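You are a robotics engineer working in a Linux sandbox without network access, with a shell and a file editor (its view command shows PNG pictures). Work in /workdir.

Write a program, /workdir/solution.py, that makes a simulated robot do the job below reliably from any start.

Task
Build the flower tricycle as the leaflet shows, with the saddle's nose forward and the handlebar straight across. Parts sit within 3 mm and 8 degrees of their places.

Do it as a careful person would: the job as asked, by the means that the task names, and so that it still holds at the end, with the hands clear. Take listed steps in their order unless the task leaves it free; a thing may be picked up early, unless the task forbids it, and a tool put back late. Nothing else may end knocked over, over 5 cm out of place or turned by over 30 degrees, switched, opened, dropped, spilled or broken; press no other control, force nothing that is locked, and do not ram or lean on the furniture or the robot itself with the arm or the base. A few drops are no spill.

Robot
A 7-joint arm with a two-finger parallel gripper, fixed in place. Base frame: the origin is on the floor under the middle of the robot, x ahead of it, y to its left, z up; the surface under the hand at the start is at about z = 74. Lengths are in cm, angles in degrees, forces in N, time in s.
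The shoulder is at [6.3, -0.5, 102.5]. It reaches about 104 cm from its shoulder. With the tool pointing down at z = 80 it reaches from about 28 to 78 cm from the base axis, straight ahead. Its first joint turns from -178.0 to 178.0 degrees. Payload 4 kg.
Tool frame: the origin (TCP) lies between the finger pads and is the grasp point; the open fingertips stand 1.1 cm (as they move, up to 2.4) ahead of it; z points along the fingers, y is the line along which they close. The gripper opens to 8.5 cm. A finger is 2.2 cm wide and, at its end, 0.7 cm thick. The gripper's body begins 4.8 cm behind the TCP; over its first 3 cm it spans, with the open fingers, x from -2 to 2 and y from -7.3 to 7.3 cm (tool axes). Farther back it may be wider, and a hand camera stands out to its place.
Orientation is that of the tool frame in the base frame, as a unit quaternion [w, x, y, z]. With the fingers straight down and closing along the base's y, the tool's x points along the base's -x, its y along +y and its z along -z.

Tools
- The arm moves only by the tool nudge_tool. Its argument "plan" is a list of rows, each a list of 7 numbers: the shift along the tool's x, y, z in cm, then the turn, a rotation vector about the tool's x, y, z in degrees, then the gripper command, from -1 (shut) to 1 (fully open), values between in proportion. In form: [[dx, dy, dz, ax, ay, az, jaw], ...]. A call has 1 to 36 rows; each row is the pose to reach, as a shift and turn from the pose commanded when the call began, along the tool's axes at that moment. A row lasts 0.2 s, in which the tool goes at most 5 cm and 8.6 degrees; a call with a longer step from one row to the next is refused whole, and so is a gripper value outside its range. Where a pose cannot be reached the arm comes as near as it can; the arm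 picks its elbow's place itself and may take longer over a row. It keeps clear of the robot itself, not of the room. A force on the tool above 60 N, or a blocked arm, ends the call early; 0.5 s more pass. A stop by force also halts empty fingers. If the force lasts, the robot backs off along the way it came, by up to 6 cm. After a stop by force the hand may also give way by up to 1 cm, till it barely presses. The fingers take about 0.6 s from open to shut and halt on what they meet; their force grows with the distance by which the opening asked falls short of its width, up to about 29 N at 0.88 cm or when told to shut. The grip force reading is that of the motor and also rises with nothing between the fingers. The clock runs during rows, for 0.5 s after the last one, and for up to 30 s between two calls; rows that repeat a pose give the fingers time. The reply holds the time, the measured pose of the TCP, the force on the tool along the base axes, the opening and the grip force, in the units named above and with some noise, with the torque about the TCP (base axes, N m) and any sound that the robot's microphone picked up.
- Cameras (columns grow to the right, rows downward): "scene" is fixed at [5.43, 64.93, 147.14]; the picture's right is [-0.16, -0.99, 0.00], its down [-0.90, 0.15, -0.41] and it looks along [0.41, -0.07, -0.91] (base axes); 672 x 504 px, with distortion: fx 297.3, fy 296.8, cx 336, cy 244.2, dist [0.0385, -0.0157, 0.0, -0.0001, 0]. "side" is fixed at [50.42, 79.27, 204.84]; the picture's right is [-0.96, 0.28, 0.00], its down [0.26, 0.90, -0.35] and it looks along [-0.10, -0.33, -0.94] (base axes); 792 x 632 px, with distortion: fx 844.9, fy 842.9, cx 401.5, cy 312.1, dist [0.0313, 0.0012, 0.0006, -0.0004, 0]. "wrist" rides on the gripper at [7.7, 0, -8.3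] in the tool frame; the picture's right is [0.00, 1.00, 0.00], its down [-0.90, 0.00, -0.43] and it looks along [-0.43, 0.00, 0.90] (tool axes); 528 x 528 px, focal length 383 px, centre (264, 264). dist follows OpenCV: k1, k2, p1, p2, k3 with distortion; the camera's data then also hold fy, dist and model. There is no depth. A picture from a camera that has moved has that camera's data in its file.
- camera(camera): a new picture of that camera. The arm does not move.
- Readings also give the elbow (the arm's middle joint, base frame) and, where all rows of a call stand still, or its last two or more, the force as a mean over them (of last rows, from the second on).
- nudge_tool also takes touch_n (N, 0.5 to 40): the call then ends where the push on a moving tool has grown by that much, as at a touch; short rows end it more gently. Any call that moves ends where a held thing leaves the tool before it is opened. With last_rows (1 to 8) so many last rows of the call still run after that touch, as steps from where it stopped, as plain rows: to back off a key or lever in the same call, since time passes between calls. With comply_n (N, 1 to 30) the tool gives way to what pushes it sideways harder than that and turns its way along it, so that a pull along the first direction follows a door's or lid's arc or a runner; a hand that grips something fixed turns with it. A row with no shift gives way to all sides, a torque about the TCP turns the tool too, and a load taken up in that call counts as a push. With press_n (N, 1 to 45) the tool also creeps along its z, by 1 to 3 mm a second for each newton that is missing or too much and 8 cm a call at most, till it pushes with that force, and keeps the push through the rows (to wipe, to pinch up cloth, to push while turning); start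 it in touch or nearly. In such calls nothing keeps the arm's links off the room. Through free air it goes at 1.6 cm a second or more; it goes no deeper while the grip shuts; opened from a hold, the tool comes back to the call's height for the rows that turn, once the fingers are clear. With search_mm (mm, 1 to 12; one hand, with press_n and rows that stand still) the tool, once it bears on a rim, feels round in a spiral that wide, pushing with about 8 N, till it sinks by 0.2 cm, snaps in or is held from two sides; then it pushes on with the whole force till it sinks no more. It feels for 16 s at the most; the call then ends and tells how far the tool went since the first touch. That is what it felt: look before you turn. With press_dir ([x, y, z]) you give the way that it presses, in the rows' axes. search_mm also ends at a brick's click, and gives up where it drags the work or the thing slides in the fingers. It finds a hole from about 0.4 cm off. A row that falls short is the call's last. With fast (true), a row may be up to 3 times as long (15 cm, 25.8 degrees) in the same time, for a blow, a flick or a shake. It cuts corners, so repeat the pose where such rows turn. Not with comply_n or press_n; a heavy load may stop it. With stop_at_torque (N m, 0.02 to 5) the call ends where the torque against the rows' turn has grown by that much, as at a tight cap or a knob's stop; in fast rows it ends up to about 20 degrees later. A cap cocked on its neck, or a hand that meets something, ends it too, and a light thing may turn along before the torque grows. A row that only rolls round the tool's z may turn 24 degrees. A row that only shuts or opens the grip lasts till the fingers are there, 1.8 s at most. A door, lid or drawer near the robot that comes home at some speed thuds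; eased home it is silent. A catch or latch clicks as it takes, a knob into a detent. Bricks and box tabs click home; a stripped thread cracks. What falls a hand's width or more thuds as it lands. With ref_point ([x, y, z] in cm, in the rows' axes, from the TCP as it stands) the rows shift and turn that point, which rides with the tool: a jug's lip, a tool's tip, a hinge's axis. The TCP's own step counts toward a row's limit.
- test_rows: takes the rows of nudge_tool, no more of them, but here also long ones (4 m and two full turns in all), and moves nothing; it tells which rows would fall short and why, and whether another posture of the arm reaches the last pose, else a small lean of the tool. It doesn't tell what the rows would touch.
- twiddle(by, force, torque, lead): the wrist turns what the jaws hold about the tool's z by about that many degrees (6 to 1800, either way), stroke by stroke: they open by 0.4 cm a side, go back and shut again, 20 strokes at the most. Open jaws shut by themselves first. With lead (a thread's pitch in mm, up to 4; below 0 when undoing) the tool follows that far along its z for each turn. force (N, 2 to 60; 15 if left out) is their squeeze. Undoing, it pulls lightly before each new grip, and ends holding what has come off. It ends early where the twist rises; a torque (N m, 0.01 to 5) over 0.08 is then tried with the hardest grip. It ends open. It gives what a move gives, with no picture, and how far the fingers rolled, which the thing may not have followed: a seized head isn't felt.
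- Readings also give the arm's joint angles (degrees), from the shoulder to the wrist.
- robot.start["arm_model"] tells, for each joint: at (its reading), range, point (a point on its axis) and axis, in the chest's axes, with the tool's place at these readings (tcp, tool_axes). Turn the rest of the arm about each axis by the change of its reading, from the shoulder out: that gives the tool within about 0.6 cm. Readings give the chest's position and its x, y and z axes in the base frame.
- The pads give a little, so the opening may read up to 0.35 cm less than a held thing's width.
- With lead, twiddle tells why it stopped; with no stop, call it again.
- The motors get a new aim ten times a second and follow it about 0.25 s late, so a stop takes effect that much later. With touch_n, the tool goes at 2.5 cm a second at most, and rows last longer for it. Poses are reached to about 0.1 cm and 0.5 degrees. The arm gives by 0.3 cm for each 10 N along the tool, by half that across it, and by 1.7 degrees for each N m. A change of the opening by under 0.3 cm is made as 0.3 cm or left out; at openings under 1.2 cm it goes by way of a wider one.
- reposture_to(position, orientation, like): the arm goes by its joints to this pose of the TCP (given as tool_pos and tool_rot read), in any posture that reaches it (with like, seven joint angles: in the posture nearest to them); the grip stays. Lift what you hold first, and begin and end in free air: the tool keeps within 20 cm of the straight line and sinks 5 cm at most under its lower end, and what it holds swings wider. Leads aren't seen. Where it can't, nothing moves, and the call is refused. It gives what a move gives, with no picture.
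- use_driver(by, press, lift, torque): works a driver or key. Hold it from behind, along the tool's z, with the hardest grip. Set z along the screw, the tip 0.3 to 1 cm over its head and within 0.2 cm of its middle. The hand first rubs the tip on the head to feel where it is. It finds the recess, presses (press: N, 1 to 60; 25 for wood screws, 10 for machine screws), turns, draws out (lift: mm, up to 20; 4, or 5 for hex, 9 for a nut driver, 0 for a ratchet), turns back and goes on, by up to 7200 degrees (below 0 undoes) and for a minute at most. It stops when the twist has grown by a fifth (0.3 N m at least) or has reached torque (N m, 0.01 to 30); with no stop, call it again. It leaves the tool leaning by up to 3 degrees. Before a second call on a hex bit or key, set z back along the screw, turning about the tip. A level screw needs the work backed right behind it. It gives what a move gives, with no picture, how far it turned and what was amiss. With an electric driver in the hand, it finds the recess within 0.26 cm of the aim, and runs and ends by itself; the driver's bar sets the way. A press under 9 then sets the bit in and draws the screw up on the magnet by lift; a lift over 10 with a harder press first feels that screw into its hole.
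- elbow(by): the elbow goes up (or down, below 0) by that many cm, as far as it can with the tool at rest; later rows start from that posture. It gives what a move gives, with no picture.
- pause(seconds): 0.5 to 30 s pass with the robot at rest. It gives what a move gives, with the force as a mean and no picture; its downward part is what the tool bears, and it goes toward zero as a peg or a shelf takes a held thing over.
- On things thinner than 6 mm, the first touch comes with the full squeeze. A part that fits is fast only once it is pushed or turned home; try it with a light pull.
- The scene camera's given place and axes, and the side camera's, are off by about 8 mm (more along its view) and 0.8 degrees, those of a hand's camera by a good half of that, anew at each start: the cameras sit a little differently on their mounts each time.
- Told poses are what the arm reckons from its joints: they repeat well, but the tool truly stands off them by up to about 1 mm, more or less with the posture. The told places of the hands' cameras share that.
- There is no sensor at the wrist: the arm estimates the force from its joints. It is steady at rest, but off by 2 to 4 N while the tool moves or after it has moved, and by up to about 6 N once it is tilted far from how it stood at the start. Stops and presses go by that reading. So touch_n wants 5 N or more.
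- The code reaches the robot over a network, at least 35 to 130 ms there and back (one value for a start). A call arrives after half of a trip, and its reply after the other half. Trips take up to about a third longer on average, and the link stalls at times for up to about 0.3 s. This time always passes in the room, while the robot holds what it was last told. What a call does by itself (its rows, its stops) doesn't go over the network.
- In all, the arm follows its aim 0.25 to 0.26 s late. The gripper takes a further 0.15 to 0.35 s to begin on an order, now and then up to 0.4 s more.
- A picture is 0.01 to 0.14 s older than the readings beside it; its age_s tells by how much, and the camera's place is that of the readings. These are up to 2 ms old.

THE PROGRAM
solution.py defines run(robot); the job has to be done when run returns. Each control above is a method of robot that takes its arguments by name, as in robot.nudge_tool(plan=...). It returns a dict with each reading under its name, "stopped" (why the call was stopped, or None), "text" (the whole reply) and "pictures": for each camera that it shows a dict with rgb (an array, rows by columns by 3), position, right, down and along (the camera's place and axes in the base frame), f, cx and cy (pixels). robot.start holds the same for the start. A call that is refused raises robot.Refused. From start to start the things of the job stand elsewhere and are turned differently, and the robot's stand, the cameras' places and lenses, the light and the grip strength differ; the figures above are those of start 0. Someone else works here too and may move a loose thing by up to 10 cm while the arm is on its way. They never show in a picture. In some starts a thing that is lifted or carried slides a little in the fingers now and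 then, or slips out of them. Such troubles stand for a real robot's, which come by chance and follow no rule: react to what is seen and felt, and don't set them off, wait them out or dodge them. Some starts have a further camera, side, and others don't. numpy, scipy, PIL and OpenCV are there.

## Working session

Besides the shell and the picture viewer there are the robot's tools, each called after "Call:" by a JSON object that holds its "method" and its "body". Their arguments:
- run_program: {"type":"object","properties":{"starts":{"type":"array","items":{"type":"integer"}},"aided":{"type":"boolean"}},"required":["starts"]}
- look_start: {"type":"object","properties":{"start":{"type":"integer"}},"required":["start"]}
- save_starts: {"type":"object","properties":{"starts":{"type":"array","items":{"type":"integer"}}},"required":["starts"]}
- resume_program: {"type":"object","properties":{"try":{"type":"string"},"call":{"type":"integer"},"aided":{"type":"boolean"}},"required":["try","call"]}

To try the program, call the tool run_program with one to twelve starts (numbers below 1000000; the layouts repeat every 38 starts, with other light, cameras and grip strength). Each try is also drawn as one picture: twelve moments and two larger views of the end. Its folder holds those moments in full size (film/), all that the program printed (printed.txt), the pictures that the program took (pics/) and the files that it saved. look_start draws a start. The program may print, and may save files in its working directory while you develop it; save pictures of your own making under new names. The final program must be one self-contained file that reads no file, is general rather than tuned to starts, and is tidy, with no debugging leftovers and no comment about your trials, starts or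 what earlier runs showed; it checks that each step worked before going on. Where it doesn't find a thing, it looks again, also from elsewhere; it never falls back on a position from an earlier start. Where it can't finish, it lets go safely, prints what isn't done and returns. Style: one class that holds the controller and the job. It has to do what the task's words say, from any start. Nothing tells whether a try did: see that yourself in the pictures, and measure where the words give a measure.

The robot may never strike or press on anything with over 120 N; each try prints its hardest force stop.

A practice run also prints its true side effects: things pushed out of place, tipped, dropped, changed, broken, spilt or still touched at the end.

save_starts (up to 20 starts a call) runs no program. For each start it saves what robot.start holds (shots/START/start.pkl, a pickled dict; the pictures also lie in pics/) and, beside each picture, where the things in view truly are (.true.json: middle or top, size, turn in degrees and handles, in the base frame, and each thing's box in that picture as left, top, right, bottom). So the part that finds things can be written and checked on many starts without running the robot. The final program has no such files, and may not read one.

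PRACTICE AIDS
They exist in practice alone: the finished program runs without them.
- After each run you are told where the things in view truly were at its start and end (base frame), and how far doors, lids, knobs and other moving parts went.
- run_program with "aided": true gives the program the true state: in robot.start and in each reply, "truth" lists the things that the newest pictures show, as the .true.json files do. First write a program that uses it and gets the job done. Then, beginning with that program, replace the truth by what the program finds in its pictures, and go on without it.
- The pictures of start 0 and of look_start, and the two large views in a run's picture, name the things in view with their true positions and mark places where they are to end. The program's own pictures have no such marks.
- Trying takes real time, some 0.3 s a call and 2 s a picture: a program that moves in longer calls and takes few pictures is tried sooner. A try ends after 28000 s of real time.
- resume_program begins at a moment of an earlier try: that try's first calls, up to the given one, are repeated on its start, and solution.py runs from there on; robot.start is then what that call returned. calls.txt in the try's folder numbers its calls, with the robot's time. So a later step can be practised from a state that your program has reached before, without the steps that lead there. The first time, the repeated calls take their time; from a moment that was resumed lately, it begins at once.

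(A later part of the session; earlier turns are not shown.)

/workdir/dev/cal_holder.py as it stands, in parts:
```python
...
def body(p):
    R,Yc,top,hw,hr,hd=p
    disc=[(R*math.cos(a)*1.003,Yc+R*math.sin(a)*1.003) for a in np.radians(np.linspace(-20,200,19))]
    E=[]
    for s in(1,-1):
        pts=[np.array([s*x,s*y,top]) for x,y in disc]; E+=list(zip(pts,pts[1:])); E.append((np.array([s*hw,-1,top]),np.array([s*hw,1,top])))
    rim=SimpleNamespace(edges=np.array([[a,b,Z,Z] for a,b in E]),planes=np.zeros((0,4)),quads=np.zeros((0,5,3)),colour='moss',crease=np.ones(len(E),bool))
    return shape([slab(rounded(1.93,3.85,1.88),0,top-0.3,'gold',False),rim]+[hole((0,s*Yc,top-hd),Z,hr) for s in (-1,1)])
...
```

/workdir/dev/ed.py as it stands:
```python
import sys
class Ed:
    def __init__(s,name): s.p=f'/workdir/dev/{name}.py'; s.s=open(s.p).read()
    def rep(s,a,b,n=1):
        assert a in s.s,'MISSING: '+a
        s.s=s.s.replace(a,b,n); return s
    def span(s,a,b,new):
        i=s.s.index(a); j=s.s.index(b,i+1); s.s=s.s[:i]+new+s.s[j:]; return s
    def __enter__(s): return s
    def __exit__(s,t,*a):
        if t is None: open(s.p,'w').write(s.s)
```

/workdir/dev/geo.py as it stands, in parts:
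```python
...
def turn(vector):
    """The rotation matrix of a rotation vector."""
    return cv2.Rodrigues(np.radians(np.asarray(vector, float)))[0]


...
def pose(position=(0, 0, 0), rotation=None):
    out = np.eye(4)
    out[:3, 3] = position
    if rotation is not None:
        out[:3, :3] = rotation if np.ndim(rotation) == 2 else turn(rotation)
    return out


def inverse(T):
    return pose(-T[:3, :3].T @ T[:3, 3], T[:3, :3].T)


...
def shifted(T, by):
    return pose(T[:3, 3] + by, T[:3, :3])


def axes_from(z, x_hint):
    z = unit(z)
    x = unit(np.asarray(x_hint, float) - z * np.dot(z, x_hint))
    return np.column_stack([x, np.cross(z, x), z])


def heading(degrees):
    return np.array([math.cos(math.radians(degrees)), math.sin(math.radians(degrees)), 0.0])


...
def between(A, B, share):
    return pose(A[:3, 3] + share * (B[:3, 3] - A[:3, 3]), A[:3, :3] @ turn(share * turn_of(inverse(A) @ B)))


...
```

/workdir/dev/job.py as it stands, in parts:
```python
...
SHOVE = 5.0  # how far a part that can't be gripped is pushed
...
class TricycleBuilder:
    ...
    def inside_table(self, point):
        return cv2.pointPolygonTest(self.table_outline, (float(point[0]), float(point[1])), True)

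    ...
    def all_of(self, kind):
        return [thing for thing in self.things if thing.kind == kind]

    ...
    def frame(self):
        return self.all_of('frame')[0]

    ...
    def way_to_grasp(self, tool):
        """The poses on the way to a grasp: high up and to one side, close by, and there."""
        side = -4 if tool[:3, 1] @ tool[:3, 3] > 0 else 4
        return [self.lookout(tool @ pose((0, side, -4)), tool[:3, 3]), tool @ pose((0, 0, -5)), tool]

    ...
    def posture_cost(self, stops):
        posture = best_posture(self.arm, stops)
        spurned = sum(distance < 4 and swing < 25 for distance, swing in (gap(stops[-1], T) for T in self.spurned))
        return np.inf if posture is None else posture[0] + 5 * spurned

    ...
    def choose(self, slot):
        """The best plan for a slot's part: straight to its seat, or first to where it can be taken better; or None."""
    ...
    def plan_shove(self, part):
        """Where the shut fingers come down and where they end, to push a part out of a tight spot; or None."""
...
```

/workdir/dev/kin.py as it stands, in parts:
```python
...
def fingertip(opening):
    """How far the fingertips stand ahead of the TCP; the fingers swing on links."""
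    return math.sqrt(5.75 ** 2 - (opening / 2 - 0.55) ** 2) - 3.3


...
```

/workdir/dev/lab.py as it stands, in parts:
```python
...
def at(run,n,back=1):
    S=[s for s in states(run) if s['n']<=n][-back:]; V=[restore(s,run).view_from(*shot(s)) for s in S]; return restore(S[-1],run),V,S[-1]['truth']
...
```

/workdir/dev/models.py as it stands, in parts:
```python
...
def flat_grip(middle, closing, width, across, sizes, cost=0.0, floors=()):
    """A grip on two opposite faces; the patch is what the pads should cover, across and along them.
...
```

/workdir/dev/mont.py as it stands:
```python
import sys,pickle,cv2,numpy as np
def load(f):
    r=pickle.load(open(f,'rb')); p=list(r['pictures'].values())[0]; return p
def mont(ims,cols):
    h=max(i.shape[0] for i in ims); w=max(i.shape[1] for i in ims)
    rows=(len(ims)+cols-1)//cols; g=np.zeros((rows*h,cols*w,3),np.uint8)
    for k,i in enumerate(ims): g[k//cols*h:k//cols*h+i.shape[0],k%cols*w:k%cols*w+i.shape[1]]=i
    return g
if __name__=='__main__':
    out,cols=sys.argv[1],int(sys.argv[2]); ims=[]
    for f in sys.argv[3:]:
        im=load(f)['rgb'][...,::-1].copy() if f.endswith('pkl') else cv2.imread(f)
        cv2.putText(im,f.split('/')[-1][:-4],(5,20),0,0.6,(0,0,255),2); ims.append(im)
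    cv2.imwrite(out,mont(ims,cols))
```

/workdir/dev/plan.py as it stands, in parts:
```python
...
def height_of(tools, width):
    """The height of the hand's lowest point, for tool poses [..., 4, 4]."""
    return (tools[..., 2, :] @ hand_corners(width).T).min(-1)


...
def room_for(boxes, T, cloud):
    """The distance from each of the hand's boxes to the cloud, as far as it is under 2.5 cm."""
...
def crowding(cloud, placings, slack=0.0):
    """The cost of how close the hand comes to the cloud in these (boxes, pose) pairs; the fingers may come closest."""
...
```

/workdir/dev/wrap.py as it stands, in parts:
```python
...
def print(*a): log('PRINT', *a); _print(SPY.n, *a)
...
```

```bash
cd /workdir; cat dev/plan.py; cat dev/models.py
```

```text
# ---------------------------------------------------------------- grasps

STAND = [(16, z) for z in range(72, 93, 2)] + [(12, 94), (9, 97)]  # radii and heights of the robot's own stand
SPARE = 1.1  # how much wider than the part the jaws stand as they go round it


def levelled(body, T):
    """For a round part, the same pose spun about its axis so that its y is level."""
    if not body.round or abs(T[2, 2]) > 0.99:
        return T
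    return pose(T[:3, 3], axes_from(T[:3, 2], Z))


@functools.cache
def hand_corners(width):
    corners = corners_of(hand_boxes(width, min(width + SPARE, 8.5)))
    corners = corners[ConvexHull(corners).vertices]
    return np.column_stack([corners, np.ones(len(corners))])


def height_of(tools, width):
    """The height of the hand's lowest point, for tool poses [..., 4, 4]."""
    return (tools[..., 2, :] @ hand_corners(width).T).min(-1)


def tilt_cost(tools, width, table):
    """The cost of the hand's tilt, more where the camera gets low; endless where the hand would touch the table."""
    tilt = np.degrees(np.arccos(np.clip(-tools[..., 2, 2], -1, 1)))
    cost = (tilt / 45) ** 2 + (np.maximum(0, -tools[..., 2, 0] - 0.55) / 0.2) ** 2
    return np.where((height_of(tools, width) > table + 0.1) & (tilt < 96), cost, np.inf)


def carrying_cost(start, tools):
    """The cost of how far the hand has to go and to turn from one pose to each of the others."""
    turning = (3 - (tools[:, :3, :3] * start[:3, :3]).sum((1, 2))) / 4
    return 0.6 * turning + np.linalg.norm(tools[:, :3, 3] - start[:3, 3], axis=1) / 60


def blindness(grasp, length):
    """The cost of a grasp in which the camera looks down the part's axis, so that its head hides the peg."""
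    return 6 * np.clip((48 - angle(apply(grasp, CAMERA_PLACE) + length * Z, Z)) / 25, 0, 1)


def pinches_of(body, T):
    """Grips on the outermost points of a part that lies at T, or of its head; they serve only to move it aside."""
    grips = []
    for points, way in itertools.product((body.corners, body.corners[body.corners[:, 2] > 0.72]), range(0, 180, 10)):
        closing = heading(way) @ T[:3, :3]
        along = points @ closing
        ends = np.array([points[np.abs(along - end) < 0.03].mean(0) for end in (along.min(), along.max())])
        skew = angle(ends[1] - ends[0], closing)
        if skew < 25 and np.ptp(along) < 7.5:
            grips.append(SimpleNamespace(middle=ends.mean(0), closing=closing, width=round(np.ptp(along), 1),
                                         patch=ends - ends.mean(0), cost=7 + skew / 5, floors=()))
    return grips


def grasps_of(body, T, table, pinches):
    """The ways to take a part that lies at T: [(cost, tool pose in the part's frame, width)], cheapest first."""
    found = []
    down = -T[2, :3]
    for grip in body.grips + (pinches_of(body, T) if pinches else []):
        if abs(grip.closing @ down) > 0.6:
            continue
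        steepest = unit(down - grip.closing * (grip.closing @ down))
        tip = fingertip(grip.width)
        for closing, swing in itertools.product((grip.closing, -grip.closing), np.arange(-75, 76, 7.5)):
            along = turn(closing * swing) @ steepest
            axes = np.column_stack([np.cross(closing, along), closing, along])
            offsets = np.array([(x, 0, depth - tip) for x in np.arange(-3, 4) * 0.28 for depth in (0.35, 0.7, 1.1)])
            tools = np.tile(pose(rotation=axes), (len(offsets), 1, 1))
            tools[:, :3, 3] = grip.middle + offsets @ axes.T
            for level, height in [(T, table), *grip.floors]:
                lacking = np.maximum(height + 0.22 - height_of(level @ tools, grip.width), 0)
                offsets[:, 2] -= lacking / max(-level[2, :3] @ along, 0.1)
                tools[:, :3, 3] = grip.middle + offsets @ axes.T
            patch = grip.patch @ axes - offsets[:, None]
            inset = np.minimum(1.1 - np.abs(patch[..., 0]), tip - patch[..., 2])
            covered = np.clip(inset / 0.4 + 0.2, 0, 1).mean(1)
            costs = grip.cost + 6 * (1 - covered) + 0.6 * np.abs(offsets[:, 0]) + tilt_cost(T @ tools, grip.width, table)
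            found += [(costs[k], tools[k], grip.width) for k in np.unique(offsets.round(2), True, axis=0)[1]
                      if covered[k] > 0.3 and np.isfinite(costs[k])]
    return sorted(found, key=lambda f: f[0])


def swept(boxes, by):
    """Boxes that hold these ones all along a shift."""
    return boxes + np.array([np.minimum(by, 0), np.maximum(by, 0)])


def room_for(boxes, T, cloud):
    """The distance from each of the hand's boxes to the cloud, as far as it is under 2.5 cm."""
    local = T[:3, :3].T @ cloud.T - (T[:3, 3] @ T[:3, :3])[:, None]
    distances = []
    for group in (boxes[:FINGER_BOXES], boxes[FINGER_BOXES:]):
        near = ((local > group[:, 0].min(0)[:, None] - 2.5) & (local < group[:, 1].max(0)[:, None] + 2.5)).all(0)
        points = local[:, near]
        outside = np.maximum(np.maximum(group[:, 0, :, None] - points, points - group[:, 1, :, None]), 0)
        distances.append(np.sqrt((outside ** 2).sum(1).min(1, initial=2.5 ** 2)))
    return np.concatenate(distances)


def crowding(cloud, placings, slack=0.0):
    """The cost of how close the hand comes to the cloud in these (boxes, pose) pairs; the fingers may come closest."""
    cost = 0.0
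    for boxes, T in placings:
        distances = room_for(boxes, T, cloud) + slack
        fingers, body = distances[:FINGER_BOXES].min() - 0.12, distances[FINGER_BOXES:].min() - 0.5
        if min(fingers, body) < 0:
            return np.inf
        cost = max(cost, 5 * max(0, 1 - min(fingers, body) / 0.6) ** 2 + 1 - body / 2)
    return cost


def cells_of(points):
    """Where points lie on a map of the room with cells of half a cm."""
    return tuple(np.clip(2 * points[:, :2] + 256, 0, 511).astype(int).T)


def relief_of(cloud, table):
    """The map of how high things stand, each made 1.5 cm wider all round."""
    heights = np.full((512, 512), table)
    np.maximum.at(heights, cells_of(cloud), cloud[:, 2])
    return cv2.dilate(heights, cv2.getStructuringElement(cv2.MORPH_ELLIPSE, (7, 7)))


def points_in(boxes):
    return np.vstack([np.stack(np.meshgrid(*[np.linspace(a, b, 2 + int((b - a) / 1.2)) for a, b in zip(*box)]), -1).reshape(-1, 3)
                      for box in boxes])


def add_up(cost, more_costs, limit):
    """The sum of the costs, worked out only as long as it stays under the limit."""
    while cost < limit and (more := next(more_costs, None)) is not None:
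        cost += more
    return cost


def key_of(numbers):
    return (numbers * 20).round().astype(int).tobytes()


def nearest_alike(body, T, near):
    """Of the poses in which a part looks as at T, the one turned least from near."""
    best = min((T @ same for same in body.alike), key=lambda A: gap(A, near)[1])
    return pose(best[:3, 3], axes_from(best[:3, 2], near[:3, 0])) if body.round else best


# ---------------------------------------------------------------- the kit (each part's z is along its peg or axis)

def peg(length, radius, tip, colour, drawn=True):
    return lathe([(-length, tip), (-length + 1.9 * (radius - tip), radius), (0, radius)], colour, drawn=drawn)


def knob(low, high, radius, below, above, colour, **placing):
    """A cylinder with rounded edges."""
    return lathe([(low, radius - below), (low + 0.3 * below, radius - 0.3 * below), (low + below, radius),
                  (high - above, radius), (high - 0.3 * above, radius - 0.3 * above), (high, radius - above)],
                 colour, **placing)


REAR, FRONT, SEAT, HEAD = (-8.81, 0, 6.13), (8.72, 0, 6.02), (-2.0, 0, 10.8), (2.8, 0, 13.0)
BOARD, PLATFORM, PEG_Y, PIN_Y, HUB_Y, EYE_Y = 1.4, 7.9, 1.95, 7.61, 5.47, 2.6
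SPINS = [pose(rotation=Z * spin) for spin in range(0, 360, 15)]
HOLDER_TOP, BLOCK_TOP, RACK_PITCH, RACK_AXIS, REST_AXIS = 3.4, 2.42, 6.5, 5.1, 2.1


def frame_pieces():
    rear, front = np.array(REAR), np.array(FRONT)
    fork = np.array([HEAD[0], 0, 9.26])
    pieces = [slab(rounded(13.97, 6.75, 2.15), 0, BOARD, 'walnut'),
              lathe([(-8.6, 0.33), (-8.2, 0.5), (8.2, 0.5), (8.6, 0.33)], 'wood', rear, Y),
              rod(rear - 3.86 * Y, rear + 3.86 * Y, 0.77, 'gold'), rod((REAR[0], 0, BOARD), rear, 0.5, 'gold'),
              box((REAR[0] - 2, REAR[0] + 2), (-3.5, 3.5), (PLATFORM - 0.3, PLATFORM), 'pale'),
              rod((SEAT[0], 0, BOARD), SEAT, 0.68, 'gold'), hole(SEAT, Z, 0.365),
              rod((HEAD[0], 0, 8.7), HEAD, 0.68, 'gold'), hole(HEAD, Z, 0.365),
              rod(rear, (SEAT[0], 0, 6.2), 0.5, 'gold'), rod((SEAT[0], 0, 6.2), (HEAD[0], 0, 9.64), 0.5, 'gold'),
              rod(fork - 2.6 * Y, fork + 2.6 * Y, 0.47, 'gold'),
              rod(front - 1.7 * Y, front - EYE_Y * Y, 1.12, 'gold', 24),
              rod(front + 1.7 * Y, front + 3.15 * Y, 1.12, 'gold', 24)]
    for side in (-1, 1):
        stud = np.array([REAR[0], side * PEG_Y, PLATFORM])
        pieces += [rod(stud, stud + Z, 0.32, 'wood'), hole(rear + [0, side * PIN_Y, 0.48], Z, 0.2),
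                   rod(fork + side * 2.155 * Y, front + [-0.7, side * 2.155, 0.4], 0.395, 'gold'),
                   box(FRONT[0] + side * 2.81 + np.array([-0.45, 0.45]), (-1.36, 1.36), (BOARD, 2.0), 'walnut')]
    return pieces


def saddle_pieces():
    def outline(inset):
        arcs = [((1.84, 0.24), 0.36, 0, 71.5), ((-1.14, 0.72), 0.845, 71.5, 180),
                ((-1.14, -0.72), 0.845, 180, 288.5), ((1.84, -0.24), 0.36, 288.5, 360)]
        return [np.array(centre) + (radius - inset) * heading(a)[:2]
                for centre, radius, first, last in arcs for a in np.linspace(first, last, 5)]
    levels = [(0.6, 0.27), (0.67, 0.085), (0.83, 0), (1.49, 0), (1.675, 0.085), (1.76, 0.27)]
    seat = [[(*p, z) for p in outline(inset)] for z, inset in levels]
    return [peg(2.05, 0.346, 0.22, 'wood'), lathe([(0, 0.605), (0.6, 0.605)], 'gold'), loft(seat, 'black')]


def wheel_pieces():
    rim = lathe([(-0.69, 4.38), (-0.57, 4.49), (0.57, 4.49), (0.69, 4.38)], 'brown', count=48)
    faces = [lathe([(0.6, 3.76), (0.73, 3.76)], 'white', axis=side * Z, count=32) for side in (-1, 1)]
    return [rim, *faces, lathe([(-1.59, 1.0), (1.59, 1.0)], 'wood'), hole(1.59 * Z, Z, 0.56), hole(-1.59 * Z, -Z, 0.56)]


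def holder_pieces():
    weave = slab(rounded(2.08, 4.0, 2.03), 0, 3.15, 'gold')
    weave.crease[:] = False
    return [weave, slab(rounded(1.83, 3.8, 1.82), 3.05, HOLDER_TOP, 'moss'),
            *[hole((0, side * PEG_Y, HOLDER_TOP), Z, 0.37) for side in (-1, 1)]]


def rack_pieces():
    pieces = [box((-4.5, 4.5), (-9, 9), (0, 0.6), 'wood')]
    for k in (-1, 0, 1):
        pieces += [box((-3.3, 3.3), k * RACK_PITCH + side * np.array([0.78, 1.3]), (0.6, 2.0), 'wood', False)
                   for side in (-1, 1)]
    return pieces


def rest_pieces():
    """The axle's rest; the axle lies along x with the inner face of its head at x = 1.15."""
    pieces = [box((-4, 4), (-2, 2), (0, 0.3), 'wood'), box((1.8, 2.5), (-1.6, 1.6), (0.3, 1.1), 'wood', False),
              box((-2.95, -2.25), (-1.6, 1.6), (0.3, 1.6), 'wood', False)]
    return pieces + [box((x, x + 0.6), (side * 0.55, side * 1.05), (0.3, 2.2), 'wood', False)
                     for x in (-0.05, -3.55) for side in (-1, 1)]


def leaflet_pieces():
    """The leaflet leans back along its y."""
    sheet = [[(-21, y, z), (21, y, z), (21, y + 0.2, z), (-21, y + 0.2, z)] for y, z in [(-9.65, 0), (3.8, 26.5)]]
    prop = [[(-15, a, z), (15, a, z), (15, b, z), (-15, b, z)] for a, b, z in [(-8, 9.65, 0), (0.5, 1.0, 19)]]
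    return [loft(sheet, 'print'), loft(prop, 'white', False)]


def finger_shape(opening):
    """What the hand's camera sees of the fingers."""
    boxes = hand_boxes(opening, opening)[:FINGER_BOXES // 2]
    return shape([box(xs, side * np.maximum(ys, opening / 2), zs, 'black', False)
                  for xs, ys, zs in boxes.transpose(0, 2, 1) for side in (-1, 1)])


def strip_shape(opening):
    """The light strips on the edges of the finger pads, on which the hand's camera is checked."""
    tip = fingertip(opening)
    return shape([box((1.1, 1.11), side * (opening / 2 + np.array([0.19, 0.7])), (tip - 3.76, tip - 0.33), 'any')
                  for side in (-1, 1)])


def surface_of(body, spacing):
    """Points spread over the outside of a shape, with their normals and colours; each stands for spacing squared."""
    chance = np.random.default_rng(0)
    points, normals, colours = [], [], []
    for piece in body.pieces:
        if not len(piece.quads):
            continue
        a, b, c, d, normal = piece.quads.transpose(1, 0, 2)
        ends = np.cumsum(np.linalg.norm(np.cross(d - a, c - b), axis=1) / 2) / spacing ** 2
        k = np.searchsorted(ends, np.arange(0.5, ends[-1]))
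        order = np.arange(len(k))[:, None] + chance.integers(1000)
        u, v = order * 0.7548777 % 1, order * 0.5698403 % 1
        first, second = (np.linalg.norm(e[k], axis=1, keepdims=True) + 1e-6 for e in (b - a, d - c))
        v = (np.sqrt(first ** 2 + v * (second ** 2 - first ** 2) + 1e-12) - first + 1e-6 * v) / (second - first + 1e-6)
        v = np.clip(np.where(np.abs(second - first) < 1e-3, order * 0.5698403 % 1, v), 0, 1)
        points.append((a[k] + u * (b - a)[k]) * (1 - v) + (c[k] + u * (d - c)[k]) * v)
        normals.append(normal[k])
        colours += [piece.colour] * len(k)
    points, normals = np.vstack(points), np.vstack(normals)
    depth = np.maximum.reduceat((points + 0.01 * normals) @ body.planes[:, :3].T - body.planes[:, 3], body.firsts, axis=1)
    outside = depth.min(1) > 0
    return SimpleNamespace(points=points[outside], normals=normals[outside], colours=np.array(colours)[outside],
                           area=spacing ** 2)


def rest_pose(body, up, height=None, yaws=range(0, 360, 15), handy=False):
    """A way to lie on a level top at z = 0: the direction in the shape that points up, and its origin's height.

    Where the shape's z isn't upright, its peg points along x. Parts are put aside only in handy rests."""
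    up = unit(up)
    rotation = axes_from(up, -Z if abs(up[2]) < 0.99 else X).T
    lowest = (body.corners @ up).min()
    return SimpleNamespace(pose=pose(Z * (-lowest if height is None else height), rotation), up=up, yaws=yaws, handy=handy)


def leaning(way, degrees):
    return np.asarray(way) * math.sin(math.radians(degrees)) + Z * math.cos(math.radians(degrees))


def flat_grip(middle, closing, width, across, sizes, cost=0.0, floors=()):
    """A grip on two opposite faces; the patch is what the pads should cover, across and along them.

    Floors are faces of the part that the fingertips stay over: (the pose in which the face is on top, its height)."""
    grid = np.linspace(-1, 1, 5)
    patch = [a * sizes[0] * np.asarray(across) + b * sizes[1] * np.cross(closing, across) for a in grid for b in grid]
    return SimpleNamespace(middle=np.array(middle, float), closing=np.array(closing, float), width=width,
                           patch=np.array(patch), cost=cost, floors=floors)


def rod_grips(middle, axis, width, half_length, cost=0.0, floors=()):
    """The grips from all sides on a round piece."""
    return [flat_grip(middle, turn(axis * spin) @ X, width, axis, (half_length, 0), cost, floors) for spin in range(0, 180, 15)]


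def describe_handling(kit):
    """Adds the key colours and their area, the rests, the grips, and the turns that leave each part the same."""
    half, once, side = range(0, 180, 15), [0], heading(71.5)
    flanks = [-side, -side * [1, -1, 1]]
    spins, halves, flips = SPINS, SPINS[::12], (np.eye(4), pose(rotation=X * 180))
    handling = {
        'leaflet': (['print'], 500, [dict(up=Z)], [], []),
        'frame': (['walnut'], 250, [dict(up=Z)],
                  [flat_grip(np.subtract(top, 1.3 * Z), Y, 1.36, Z, (1.0, 0), k) for k, top in enumerate((SEAT, HEAD))], []),
        'block': (['wood'], 250, [dict(up=Z, yaws=half)], [], []),
        'rack': (['wood'], 70, [dict(up=Z, yaws=half)], [], []),
        'rest': (['wood'], 16, [dict(up=Z)], [], []),
        'wheel': (['brown', 'white'], 20,
                  [dict(up=X, height=RACK_AXIS, yaws=half), dict(up=X, yaws=half, handy=True), dict(up=Z, yaws=once),
                   dict(up=leaning(X, 15), yaws=range(0, 360, 30))],
                  [flat_grip(radius * heading(a), Z, 1.46, heading(a), (0.9, 0.8), cost)
                   for a in range(0, 360, 15) for radius, cost in ((2.55, 0), (3.25, 1.5))]
                  + [g for flip in flips for g in rod_grips(1.25 * flip[:3, 2], Z, 2.0, 0.3, 4, [(flip, 0.73)])],
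                  [flip @ spin for flip in flips for spin in spins]),
        'pin': (['red'], 2.5,
                [dict(up=X, handy=True), dict(up=Z, height=BLOCK_TOP, yaws=once), dict(up=Z, yaws=once),
                 dict(up=-Z, yaws=once)],
                [*rod_grips(1.55 * Z, Z, 1.58, 0.43), flat_grip(0.3 * Z, Z, 3.99, X, (0.15, 0.15), 4)], spins),
        'axle': (['blue'], 3.4, [dict(up=X, height=REST_AXIS), dict(up=leaning(X, 84.7), handy=True), dict(up=-Z, yaws=once)],
                 rod_grips(1.05 * Z, Z, 1.99, 0.5), spins),
        'holder': (['moss', 'gold'], 26,
                   [dict(up=Z, yaws=half, handy=True), dict(up=X, handy=True), dict(up=-Z, yaws=half)],
                   [flat_grip(2.3 * Z, X, 4.1, Y, (0.8, 0.9)), flat_grip(1.1 * Z, X, 4.1, Y, (0.8, 0.9), 1),
                    flat_grip(1.7 * Z, Y, 7.85, X, (0.1, 1.0), 4)], halves),
        'rose': (['rose', 'stem'], 9.5,
                 [dict(up=Z, yaws=once), dict(up=Z, height=BLOCK_TOP, yaws=once), dict(up=-Z, yaws=once),
                  dict(up=leaning(X, 64), handy=True), dict(up=leaning(X, 85), handy=True)],
                 rod_grips(1.5 * Z, Z, 3.45, 0.55), spins),
        'saddle': (['black'], 6.5,
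                   [dict(up=Z, height=BLOCK_TOP), dict(up=-Z), dict(up=X, handy=True), dict(up=-X)]
                   + [dict(up=heading(corner)) for corner in (-32, 32)]
                   + [dict(up=leaning(flank, tilt), handy=tilt == 90) for flank in flanks for tilt in (90, 72)],
                   [flat_grip((0.105, 0, 1.2), X, 4.17, Y, (0.28, 0.42)),
                    flat_grip((-1.14, 0, 1.2), Y, 3.1, X, (0, 0.42), 1),
                    *[flat_grip((0.12, k * 0.29, 1.2), heading(-k * 17.7), 4.31, Z, (0.42, 0), 1.5) for k in (-1, 1)],
                    *[flat_grip((*at, 1.2), Z, 1.11, X, (0.3, 0.3), 3) for at in [(1.5, 0), (-1.2, 1), (-1.2, -1)]]],
                   [np.eye(4)]),
        'handlebar': (['gold'], 9,
                      [dict(up=Z, height=BLOCK_TOP, yaws=half), dict(up=X, handy=True)],
                      [flat_grip(3.1 * Z, X, 1.18, Y, (0.8, 0.5)), *rod_grips(1.4 * Z, Z, 1.19, 0.8, 3)], halves)}
    for kind, (keys, area, rests, grips, alike) in handling.items():
        body = kit[kind]
        body.keys, body.key_area, body.grips, body.alike = keys, area, grips, alike or [np.eye(4)]
        body.is_part, body.round, body.soft = bool(alike), len(alike) > 2, kind in ('holder', 'rose')
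        body.rests = [rest_pose(body, **rest) for rest in rests]


def make_kit():
    caps = [knob(3.06, 4.38, 0.728, 0.22, 0.27, 'white', at=3.39 * Z, axis=side * Y) for side in (-1, 1)]
    kit = {
        'frame': frame_pieces(), 'wheel': wheel_pieces(), 'saddle': saddle_pieces(), 'rack': rack_pieces(),
        'rest': rest_pieces(), 'leaflet': leaflet_pieces(),
        'pin': [peg(1.74, 0.185, 0.06, 'brass'), lathe([(0, 0.38), (0.71, 0.38)], 'red'),
                knob(0.71, 2.29, 0.79, 0.41, 0.31, 'red')],
        'axle': [lathe([(-5.12, 0.27), (-4.77, 0.497), (0, 0.497)], 'wood'), knob(0, 1.87, 0.976, 0.44, 0.24, 'blue')],
        'rose': [peg(2.0, 0.335, 0.19, 'stem'), lathe([(0, 0.6), (0.4, 1.12)], 'stem'),
                 lathe([(0.4, 1.05), (0.6, 1.3), (0.95, 1.57), (1.99, 1.78), (2.4, 0.85)], 'rose')],
        'holder': holder_pieces(),
        'handlebar': [peg(2.0, 0.346, 0.22, 'wood'), rod((0, 0, 0), 3.39 * Z, 0.595, 'gold'),
                      rod((0, -3.06, 3.39), (0, 3.06, 3.39), 0.585, 'gold'), *caps],
        'block': [box((-10, 10), (-7, 7), (0, BLOCK_TOP), 'wood')]}
    kit = {kind: shape(pieces) for kind, pieces in kit.items()}
    for body in kit.values():
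        body.skin = surface_of(body, body.radius / 14)
        body.cloud = np.vstack([surface_of(body, max(0.3, body.radius / 30)).points, body.corners])
    describe_handling(kit)
    return kit


def make_slot(name, kind, place, axis, way, stroke):
    """A part's seat on the frame, the way that it goes in, and how far."""
    return SimpleNamespace(name=name, kind=kind, seat=pose(place, axes_from(axis, X)), way=np.array(way, float),
                           upright=bool(way[2] < -0.5), stroke=stroke, part=None, checked=False, misses=0)


def make_steps():
    """The leaflet's steps in their order."""
    rear, sides = np.array(REAR), (('left', 1), ('right', -1))
    return [*[make_slot(f'{name} rear wheel', 'wheel', rear + side * HUB_Y * Y, Y, -side * Y, 4.7) for name, side in sides],
            *[make_slot(f'{name} linchpin', 'pin', rear + [0, side * PIN_Y, 0.5], Z, -Z, 1.7) for name, side in sides],
            make_slot('front wheel', 'wheel', (FRONT[0], 0, BOARD + 4.49), Y, -Z, 2.3),
            make_slot('front axle', 'axle', (FRONT[0], -EYE_Y, BOARD + 4.54), -Y, Y, 5.2),
            make_slot('flower holder', 'holder', (REAR[0], 0, PLATFORM), Z, -Z, 1.0),
            *[make_slot(f'{name} rose', 'rose', (REAR[0], side * PEG_Y, PLATFORM + HOLDER_TOP), Z, -Z, 2.0)
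              for name, side in sides],
            make_slot('saddle', 'saddle', SEAT, Z, -Z, 2.0), make_slot('handlebar', 'handlebar', HEAD, Z, -Z, 2.0)]
```

```bash
cd /workdir; cat dev/S; cat dev/wrap.py; for r in runs/02[0-5]_*; do echo "$r: $(grep -c 'left the fingers' $r/printed.txt 2>/dev/null) drops; $(tail -1 $r/printed.txt | cut -c1-100)"; done
```

```text
#!/bin/sh
# S run : plans, troubles and pushes
grep -E "PLAN|LOW|HIGH|GLANCE|DROP|EXAMINED|SHOVE|MOUNTED|PRINT|REFUSED|END|touch_n': 8|press_n|heard|Error|stopped" /workdir/runs/$1/log.txt | awk -v a=${2:-0} '$1>=a' | sed 's/  */ /g' | cut -d' ' -f1,3- | cut -c1-${3:-260}


# ---------------------------------------------------------------- DEV WRAPPER
import pickle, time, traceback, base64
RESUME = None
DROPS = 0
NAMES = {'tricycle frame':'frame','coiled paper wheel':'wheel','red linchpin':'pin','orange paper rose':'rose','black saddle':'saddle','gold handlebar':'handlebar','blue-headed axle':'axle','woven flower holder':'holder','axle rest':'rest','wheel stand':'rack','leaflet':'leaflet','pin block':'block'}
LOG = open('log.txt', 'w'); STATES = []
PLAIN = ('t','tool_pos','tool_rot','wrist_force','mean force','ft_torque','width','grasp_force','joint angles','elbow',"joints allow a turn about the tool's z of",'chest position','chest axes')
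class Spy:
    drop = None
    def __init__(s, robot): s.r, s.start, s.Refused, s.n, s.t, s.truth, s.last, s.aim = robot, robot.start, robot.Refused, 0, 0, [], robot.start, None
    def __getattr__(s, name):
        def call(**k):
            if s.drop is not None and name == 'nudge_tool':
                P = k['plan']; i = max(0, min(s.drop, len(P) - 3)); s.drop = None
                r = s.r.nudge_tool(plan=P[:i] + [[*p[:6], min(1, p[6] + 0.6)] for p in P[i:i + 4]]); s.n += 1; log('DROP', f2(r['tool_pos']))
                r = dict(s.r.nudge_tool(plan=[[0] * 6 + [P[0][6]]] * 3)); s.n += 1; r['stopped'] = 'drop'; return r
            try: r = getattr(s.r, name)(**k)
            except s.Refused as e: log('REFUSED', name, str(e)[:200]); raise
            s.n += 1; s.t = r.get('t', s.t)
            if name == 'elbow': log('ELBOW', round(k['by'], 1), np.round(s.last['elbow']), '->', np.round(r['elbow']))
            if name == 'camera': s.truth = r.get('truth', []) if k['camera'] == 'wrist' else s.truth
            else:
                s.last = r
                o = {a: np.round(b, 1).tolist() for a, b in k.items() if a not in ('plan', 'position', 'orientation', 'like')}
                e = '' if s.aim is None or name != 'nudge_tool' else 'e' + str(np.round(r['tool_pos'] - s.aim[:3, 3], 2).tolist()).replace(' ', '')
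                log('', name[:3], len(k.get('plan', [])), o or '', str(np.round(r['tool_pos'], 2).tolist()).replace(' ', ''), e, 'F' + str(r['wrist_force']).replace(' ', ''), 'w', r['width'], r['grasp_force'], np.round(r['joint angles']).astype(int) if name[:3] == 'rep' else '', *[l.replace('the force on the tool changed by as much as was asked', 'TOUCH').split('; the commanded')[0] for l in r['text'].split('\n') if l.split(':')[0] not in PLAIN])
            return r
        return call
SPY = None
def log(*a):
    LOG.write(f'{SPY.n} {SPY.t:.0f} ' + ' '.join(map(str, a)) + '\n'); LOG.flush()
def f2(a): return str(np.round(a, 2).tolist()).replace(' ', '')
def err(thing, T=None):
    T = thing.pose if T is None else T; c = apply(T, thing.body.middle); L = [t for t in SPY.truth if NAMES.get(t['name']) == thing.kind]
    if not L: return ''
    t = min(L, key=lambda t: np.linalg.norm(c - t['centre'])); return f"err {f2(c - t['centre'])} tilt {angle(T[:3, 2], Z):.0f}/{t['tilt']}"
def tilt_of(T): return round(angle(T[:3, 2], -Z) * (1 if T[2, 0] >= -0.01 else -1))
class Dev(TricycleBuilder):
    def state(s):
        return dict(n=SPY.n, things=[{k: v for k, v in vars(t).items() if k not in ('body', 'found_in')} for t in s.things], held=next((i for i, t in enumerate(s.things) if t is s.held), None),
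                    slots=[next((i for i, t in enumerate(s.things) if t is sl.part), None) for sl in s.slots], truth=SPY.truth,
                    **{k: v for k, v in vars(s).items() if k not in ('robot', 'kit', 'steps', 'slots', 'parking', 'things', 'held', 'stand', 'tried')})
    def snapshot(s):
        p, w = super().snapshot(); st = s.state(); st['picture'] = {k: v for k, v in p.items() if k != 'rgb'}; st['png'] = cv2.imencode('.png', p['rgb'])[1]
        with open('states.pk', 'ab') as f: pickle.dump(st, f)
        log('PICTURE'); return p, w
    def move(s, *stops, **k):
        SPY.aim = stops[-1]; return super().move(*stops, **k)
    def locate(s, thing, views, *a):
        old = thing.pose; super().locate(thing, views, *a); log('locate', thing.kind, len(views), 'moved', f2(difference(thing.body, thing.pose, old)), err(thing))
    def locate_mounted(s, slot, views):
        r = super().locate_mounted(slot, views); p = slot.part; seat = s.nearest_seat(slot, p.pose)
        log('MOUNTED', slot.name, len(views), r, f2(np.r_[s.frame.pose[:3, :3].T @ (p.pose - seat)[:3, 3], gap(p.pose, seat)[1]]), err(p)); return r
    def measure_grip(s, views):
        p = s.held; old = p.grip; super().measure_grip(views); log('grip', p.kind, f2(difference(p.body, p.grip, old)), err(p, views[-1].tool @ p.grip))
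    def examine(s, part):
        t = time.process_time(); super().examine(part); log('EXAMINED', part.kind, 'LOST' if part.lost else f2(part.pose[:3, 3]) + ' ' + err(part), 'settled', s.settled(part.body, part.pose) is not None, 'cpu %.0f' % (time.process_time() - t))
    def glance(s):
        L = [t for t in s.things if t.lost]; r = super().glance()
        log('glance' if r else 'GLANCE MOVED ' + ' '.join(t.kind for t in s.things if t.lost and not any(t is l for l in L))); return r
    def shove(s, part):
        log('SHOVE', part.kind); super().shove(part)
    def low_way(s, *a):
        t = time.process_time(); p = super().low_way(*a)
        log('LOW', None if p is None else ' '.join('%.0f' % (s.load_at(T)[:, 2].min() - s.table) for T in p), 'cpu %.1f' % (time.process_time() - t))
        if p and DROPS and not getattr(s.held, 'dropped', 0):
            s.held.dropped = 1; rnd = np.random.default_rng(int(1000 * abs(SPY.start['tool_pos'][0])) + SPY.n)
            if rnd.random() < DROPS * (1.5 if s.held.kind == 'wheel' else 0.6): SPY.drop = int(rnd.uniform(0, 1.3) * len(p))
        return p
    def come_to(s, stops):
        if s.held: log('HIGH')
        super().come_to(stops)
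    def advance(s, *a):
        with open('marks.pk', 'ab') as f: pickle.dump(s.state(), f)
        return super().advance(*a)
    def choose(s, slot):
        t = time.process_time(); p = super().choose(slot)
        if p is None: log('PLAN NONE'); return p
        log('PLAN', slot.name, 'to', p.target.slot.name if p.target.slot else 'table', 'cost %.1f' % p.cost, 'w', p.width, tilt_of(p.lying @ p.grasp), tilt_of(p.goal @ p.grasp), 'cpu %.0f' % (time.process_time() - t)); return p
    def survey(s):
        if RESUME:
            st = pickle.loads(base64.b64decode(RESUME)); SPY.n = st['n']
            for k, v in st.items():
                if k not in ('n', 'things', 'held', 'slots', 'truth'): setattr(s, k, v)
            s.things = [SimpleNamespace(body=s.kit[t['kind']], **{'doubtful': t['lost'], 'found_in': None, 'surprises': 0, **t}) for t in st['things']]
            s.held = None if st['held'] is None else s.things[st['held']]
            for sl, i in zip(s.slots, st['slots']): sl.part, sl.checked = None if i is None else s.things[i], True
            return
        super().survey(); log('SURVEY table %.2f' % s.table, f2(s.correction[:3, 3]), *[f'{t.kind}:' + ('LOST' if t.lost else str(np.round(apply(t.pose, t.body.middle), 1)) + '%.0f' % angle(t.pose[:3, 2], Z)) for t in s.things])
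_print = print
def print(*a): log('PRINT', *a); _print(SPY.n, *a)
def run(robot):
    global SPY
    SPY = Spy(robot); np.set_printoptions(suppress=True, linewidth=200)
    if RESUME: SPY.start = pickle.loads(base64.b64decode(START))
    try: Dev(SPY).build()
    except Exception: log(traceback.format_exc()); _print(traceback.format_exc()[-500:])
    log('END cpu %.0f' % time.process_time())
runs/020_start13: 0 drops; 229 Not done: front wheel, front axle, flower holder, left rose, right rose, saddle, handlebar
runs/021_start15: 2 drops; 484 The tricycle is built.
runs/021_start31: 3 drops; 1028 Not done: right linchpin, front wheel, front axle, flower holder, left rose, right rose, saddle
runs/021_start36: 5 drops; 692 Not done: right linchpin, front wheel, front axle, flower holder, left rose, right rose, saddle,
runs/021_start4: 2 drops; 353 Not done: right linchpin, front wheel, front axle, flower holder, left rose, right rose, saddle,
runs/021_start5: 2 drops; 489 Not done: right linchpin, front wheel, front axle, flower holder, left rose, right rose, saddle,
runs/021_start7: 4 drops; 889 Not done: front wheel, front axle, flower holder, left rose, right rose, saddle, handlebar
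runs/022_start10: 2 drops; 421 The tricycle is built.
runs/022_start12: 0 drops; 394 The tricycle is built.
runs/022_start3: 0 drops; 407 The tricycle is built.
runs/022_start6: 3 drops; 532 Not done: flower holder
runs/022_start8: 0 drops; 369 The tricycle is built.
runs/022_start9: 0 drops; 397 The tricycle is built.
runs/023_start54: 0 drops; 10 Not done: left rear wheel, right rear wheel, left linchpin, right linchpin, front wheel, front ax
runs/023_start55: 0 drops; 399 The tricycle is built.
runs/023_start58: 1 drops; 540 Not done: front axle, flower holder, left rose, right rose, saddle, handlebar
runs/023_start59: 0 drops; 408 The tricycle is built.
runs/023_start60: 0 drops; 405 The tricycle is built.
runs/023_start61: 0 drops; 388 The tricycle is built.
runs/024_start54: 0 drops; 311 Not done: saddle, handlebar
runs/024_start58: 1 drops; 290 Not done: front wheel, front axle, flower holder, left rose, right rose, saddle, handlebar
runs/024_start62: 0 drops; 357 The tricycle is built.
runs/024_start63: 0 drops; 353 Not done: right rose, saddle, handlebar
runs/024_start64: 0 drops; 403 The tricycle is built.
runs/024_start65: 0 drops; 386 The tricycle is built.
runs/025_start63: 2 drops; 618 Not done: saddle, handlebar
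runs/025_start65: 0 drops; 396 The tricycle is built.
runs/025_start67: 0 drops; 602 Not done: handlebar
runs/025_start68: 0 drops; 409 The tricycle is built.
runs/025_start70: 0 drops; 402 The tricycle is built.
runs/025_start72: 0 drops; 432 The tricycle is built.
```

```bash
cd /workdir/dev; python3 - <<'E'
from ed import Ed
with Ed('job') as e:
    e.rep("thing.lost = bool(share > (0.14 if thing.body.radius > 8 else 0.8))",
          "thing.lost = bool(share > (0.14 if thing.kind == 'frame' else 0.25 if thing.body.radius > 8 else 0.8))")
    e.span("        around = cKDTree(cloud[cloud[:, 2] > floor + 0.3])\n        for way, yaw", "        return best[1]",
'''        around = cKDTree(cloud[cloud[:, 2] > floor + 0.3])
        for way in range(0, 360, 15):
            push, end = heading(way), middle + SHOVE * heading(way)
            if self.inside_table(end) <= min(8, self.inside_table(middle)):
                continue
            gaps = around.query(own[::3] + np.linspace(0.1, 1, 10)[:, None, None] * SHOVE * push)[0]
            merit = (2 * min(gaps[-1].min(), 4) + min(around.query(end + 6 * Z)[0], 8) - 3 * (gaps.min(1) < 0.25).sum()
                     - 0.2 * abs(np.linalg.norm(end[:2]) - 54))
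            for yaw, tilt, side in itertools.product(range(0, 360, 90), (0, -30, 30), (0, -0.7, 0.7)):
                tool = pose(rotation=axes_from(-Z, heading(way + yaw)) @ turn(Y * tilt))
                place = middle + side * heading(way + 90) - fingertip(0) * tool[:3, 2]
                tool = shifted(tool, [*place[:2], floor + 0.25 - height_of(tool, 0)])
                back = next(by for by in itertools.count(1, 0.25) if room_for(boxes, shifted(tool, -by * push), own).min() > 0.3)
                first, last = shifted(tool, -back * push), shifted(tool, (SHOVE - back) * push)
                cost = 3 * abs(side) - merit + crowding(cloud, [(boxes, between(first, last, k / 4)) for k in range(5)])
                if cost < best[0] and (cost := cost + self.posture_cost(self.way_to_grasp(first))) < best[0]:
                    best = cost, (first, last)
''')
E
grep -n "def plan_shove" -A 26 job.py; cat lab.py; cd ..; sh dev/S 025_start67 470 200 | head -40
```

```text
772:    def plan_shove(self, part):
773-        """Where the shut fingers come down and where they end, to push a part out of a tight spot; or None."""
774-        own, cloud, boxes = apply(part.pose, part.body.cloud), self.obstacles(part), swept(hand_boxes(0, 0), -5 * Z)
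775-        middle, floor, best = own.mean(0), max(own[:, 2].min(), self.table), (np.inf, None)
776-        around = cKDTree(cloud[cloud[:, 2] > floor + 0.3])
777-        for way in range(0, 360, 15):
778-            push, end = heading(way), middle + SHOVE * heading(way)
779-            if self.inside_table(end) <= min(8, self.inside_table(middle)):
780-                continue
781-            gaps = around.query(own[::3] + np.linspace(0.1, 1, 10)[:, None, None] * SHOVE * push)[0]
782-            merit = (2 * min(gaps[-1].min(), 4) + min(around.query(end + 6 * Z)[0], 8) - 3 * (gaps.min(1) < 0.25).sum()
783-                     - 0.2 * abs(np.linalg.norm(end[:2]) - 54))
784-            for yaw, tilt, side in itertools.product(range(0, 360, 90), (0, -30, 30), (0, -0.7, 0.7)):
785-                tool = pose(rotation=axes_from(-Z, heading(way + yaw)) @ turn(Y * tilt))
786-                place = middle + side * heading(way + 90) - fingertip(0) * tool[:3, 2]
787-                tool = shifted(tool, [*place[:2], floor + 0.25 - height_of(tool, 0)])
788-                back = next(by for by in itertools.count(1, 0.25) if room_for(boxes, shifted(tool, -by * push), own).min() > 0.3)
789-                first, last = shifted(tool, -back * push), shifted(tool, (SHOVE - back) * push)
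790-                cost = 3 * abs(side) - merit + crowding(cloud, [(boxes, between(first, last, k / 4)) for k in range(5)])
791-                if cost < best[0] and (cost := cost + self.posture_cost(self.way_to_grasp(first))) < best[0]:
792-                    best = cost, (first, last)
793-        return best[1]
794-
795-    def nearer_places(self, frame):
796-        """If a seat lies at the end of the arm's reach, the free places nearer by to which the frame can slide."""
797-        mouths = np.array([apply(frame.pose, slot.seat[:3, 3] - slot.way * (slot.stroke + 0.35))
798-                           for slot in self.steps if slot.kind == 'wheel' and not slot.part] or [frame.pose[:3, 3]])
import pickle,sys,glob,os,time
for _f in ['geo','kin','models','palette','vision','plan','job']:
    if os.path.exists(f'/workdir/dev/{_f}.py'): exec(compile(open(f'/workdir/dev/{_f}.py').read(),_f+'.py','exec'))
sys.path.insert(0,'/workdir/dev')
from mont import mont
from scipy.optimize import least_squares
np.set_printoptions(precision=3,suppress=True,linewidth=160)
KIT=make_kit()
SETS=[0,1,10,12,13,14,16,18,19,25,28]
NAMES={'tricycle frame':'frame','coiled paper wheel':'wheel','red linchpin':'pin','orange paper rose':'rose','black saddle':'saddle','gold handlebar':'handlebar','blue-headed axle':'axle','woven flower holder':'holder','axle rest':'rest','wheel stand':'rack','leaflet':'leaflet','pin block':'block'}
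def true_pose(t):
    k=NAMES[t['name']]; c=np.array(t['centre']); y=t['yaw']; b=KIT[k]
    if k in('frame','rack','block','holder','leaflet'): return k,pose([c[0],c[1],74],Z*y)
    if k=='rest': return k,pose([c[0],c[1],74],Z*(y-90))
    R=turn(Z*y)@turn(X*t['tilt'])
    if k=='saddle' and t['tilt']: return k,None
    if k=='rose' and t['tilt'] not in (0,180): return k,None
    return k,pose(c-R@b.middle,R)
def start_of(s): return pickle.load(open(f'/workdir/shots/{s}/start.pkl','rb'))
def told_mount(s):
    st=start_of(s); return pose([7.7,0,-8.3],(inverse(tool_of(st))@camera_pose(st['pictures']['wrist']))[:3,:3])
def load(f): return pickle.load(open(f,'rb'))
def draw(v,items,scale=2,crop=None,step=2.5,name=None,others=()):
    im=v.rgb[...,::-1]; x0=y0=0
    if crop is not None:
        c=pixels_of(v,apply(items[0][1],items[0][0].middle)); x0,y0=[int(np.clip(k-crop/2,0,528-crop)) for k in c]; im=im[y0:y0+crop,x0:x0+crop]
    im=cv2.resize(np.ascontiguousarray(im),None,fx=scale,fy=scale,interpolation=cv2.INTER_CUBIC)
    for body,T in items:
        e,o,P,_=outline_of(body,apply(inverse(T),v.camera[:3,3]),step/v.focal); P=apply(T,P)
        P=P[(P-v.camera[:3,3])@v.camera[:3,2]>1]
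        if len(P): P=P[unblocked(v,P,others,0.06)]
        for u in (pixels_of(v,P)-[x0,y0]+0.5)*scale-0.5:
            if abs(u).max()<4000: cv2.circle(im,(int(u[0]*16),int(u[1]*16)),10,(255,0,255),-1,cv2.LINE_AA,4)
    if name: cv2.putText(im,name,(5,20),0,0.6,(0,0,255),2)
    return im
def load_set(s,D=np.eye(4),pat='*'):
    fs=sorted(glob.glob(f'/workdir/data/v{s}/{pat}.pkl')); rs=[load(f) for f in fs]
    al=[load(f) for f in sorted(glob.glob(f'/workdir/data/v{s}/s*.pkl'))]
    tone=np.median(np.concatenate([table_tones(r['pictures']['wrist']['rgb']) for r in al]),0); M=told_mount(s); out=[]
    dl=np.mean([r['pictures']['wrist']['position']-apply(tool_of(r['last']),[7.7,0,-8.3]) for r in al],0)
    for f,r in zip(fs,rs):
        v=view_of(r['pictures']['wrist'],tone); v.told=shifted(v.camera,-dl); v.tool=v.told@inverse(M); v.camera=v.told@D; v.opening=r['last']['width']
        v.blockers=[(finger_shape(v.opening),v.tool)]; v.free=cover(v,v.blockers); v.name=f'{s}:'+f.split('/')[-1][:-4]; v.truth=[true_pose(t) for t in r['truth']]; v.raw=r['truth']; v.tone=tone; out.append(v)
    return out
def states(run):
    out=[]
    with open(f'/workdir/runs/{run}/states.pk','rb') as f:
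        while True:
            try: out.append(pickle.load(f))
            except EOFError: return out
_B={}
def restore(st,run):
    s=int(run.split('start')[1])%38
    if s not in _B: _B[s]=TricycleBuilder(SimpleNamespace(start=start_of(s)))
    b=_B[s]
    for k,v in st.items():
        if k not in('n','things','held','slots','truth','picture','png'): setattr(b,k,v)
    b.things=[SimpleNamespace(body=b.kit[t['kind']],**{'doubtful':False,'found_in':None,'surprises':0,**t}) for t in st['things']]
    b.held=None if st['held'] is None else b.things[st['held']]
    for sl,i in zip(b.slots,st['slots']): sl.part,sl.checked=None if i is None else b.things[i],True
    return b
def shot(st): return {**st['picture'],'rgb':cv2.imdecode(st['png'],1)},st['width']
def at(run,n,back=1):
    S=[s for s in states(run) if s['n']<=n][-back:]; V=[restore(s,run).view_from(*shot(s)) for s in S]; return restore(S[-1],run),V,S[-1]['truth']
def scene(b,v,**k):
    return draw(v,[(t.body,v.tool@t.grip if t is b.held else t.pose) for t in b.things if not t.lost],**k)
def scene(b,v,**k):
    w=SimpleNamespace(**{**vars(v),'blockers':v.blockers[:1]})
    return draw(w,[(t.body,v.tool@t.grip if t is b.held else t.pose) for t in b.things if not t.lost],**k)
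470 MOUNTED handlebar 2 False [-0.34,0.52,0.01,1.74] err [-2.82,6.18,12.09] tilt 2/90
472 MOUNTED handlebar 3 False [-0.34,0.52,0.01,1.74] err [-2.84,6.2,12.08] tilt 2/90
474 MOUNTED handlebar 4 False [-0.34,0.52,0.01,1.74] err [-2.84,6.2,12.07] tilt 2/90
476 MOUNTED handlebar 5 False [-0.34,0.52,0.01,1.74] err [-2.84,6.2,12.06] tilt 2/90
476 PRINT The handlebar is not in its place
485 EXAMINED handlebar [50.99,27.58,76.13] err [0.04,-0.07,0.13] tilt 90/90 settled True cpu 2
485 PLAN NONE
491 EXAMINED handlebar [50.98,27.58,76.12] err [0.03,-0.07,0.12] tilt 90/90 settled True cpu 2
491 PLAN NONE
491 SHOVE handlebar
497 nud 14 {'touch_n': 9} [48.28,23.38,78.59] e[0.37,-0.81,0.3] F[0.0,0.7,1.0] w 0.0 18.3 stopped in row 14: TOUCH
507 EXAMINED handlebar [50.79,27.85,76.14] err [0.07,-0.02,0.14] tilt 90/90 settled True cpu 2
507 PLAN NONE
513 EXAMINED handlebar [50.79,27.85,76.14] err [0.07,-0.02,0.14] tilt 90/90 settled True cpu 2
513 PLAN NONE
513 SHOVE handlebar
519 nud 14 {'touch_n': 9} [48.39,23.07,78.48] e[0.6,-1.33,0.17] F[-2.6,0.3,2.0] w 0.0 18.2 stopped in row 12: TOUCH
529 EXAMINED handlebar [50.77,27.84,76.13] err [0.05,-0.03,0.12] tilt 90/90 settled True cpu 2
529 PLAN NONE
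535 EXAMINED handlebar [50.79,27.85,76.12] err [0.07,-0.02,0.12] tilt 90/90 settled True cpu 2
535 PLAN NONE
535 SHOVE handlebar
541 nud 14 {'touch_n': 9} [46.49,26.89,78.49] e[-0.83,0.85,0.21] F[-1.5,0.9,4.9] w 0.0 19.6 stopped in row 12: TOUCH
551 EXAMINED handlebar [52.63,25.6,76.14] err [-0.01,-0.05,0.14] tilt 90/90 settled True cpu 1
551 PLAN NONE
557 EXAMINED handlebar [52.64,25.61,76.15] err [0.0,-0.05,0.15] tilt 90/90 settled True cpu 1
557 PLAN NONE
557 SHOVE handlebar
572 EXAMINED handlebar [52.58,26.08,76.15] err [0.07,-0.1,0.15] tilt 90/90 settled True cpu 2
572 PLAN NONE
578 EXAMINED handlebar [52.5,26.16,76.16] err [0.0,-0.04,0.16] tilt 90/90 settled True cpu 1
578 PLAN NONE
578 SHOVE handlebar
594 EXAMINED handlebar LOST settled True cpu 2
594 PLAN NONE
594 PRINT handlebar: no handlebar was found
602 EXAMINED handlebar LOST settled True cpu 1
602 PLAN NONE
602 PRINT handlebar: no handlebar was found
602 PRINT Not done: handlebar
```

```bash
cd /workdir; export OMP_NUM_THREADS=1 OPENBLAS_NUM_THREADS=1; cat > /tmp/a.py <<'E'
exec(open('/workdir/dev/lab.py').read())
b,V,tr=at('025_start67',491,3)
p=b.all_of('handlebar')[0]; p.lost=False
F=b.frame.pose
print('handlebar in frame',(inverse(F)@p.pose).round(2))
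t=time.time(); r=b.plan_shove(p); print(time.time()-t)
if r: print((inverse(F)@r[0])[:3,3], (inverse(F)@r[1])[:3,3], (inverse(F)@r[0])[:3,2])
body=p.body
body.grips=body.grips+[flat_grip((0,s*3.75,3.39),turn(Y*spin)@X,1.46,Y,(0.4,0),9) for s in(-1,1) for spin in range(0,180,15)]
b.held=None
t=time.time(); pl=b.choose(b.steps[-1]); print(time.time()-t, pl and (pl.cost, pl.target.slot and pl.target.slot.name, inverse(F)@pl.lying@pl.grasp))
E
python3 /tmp/a.py
```

```text
handlebar in frame [[-0.    0.97  0.23 -3.2 ]
 [ 0.   -0.23  0.97  3.74]
 [ 1.    0.   -0.    0.75]
 [ 0.    0.    0.    1.  ]]
8.454283714294434
15.861864566802979 None
```

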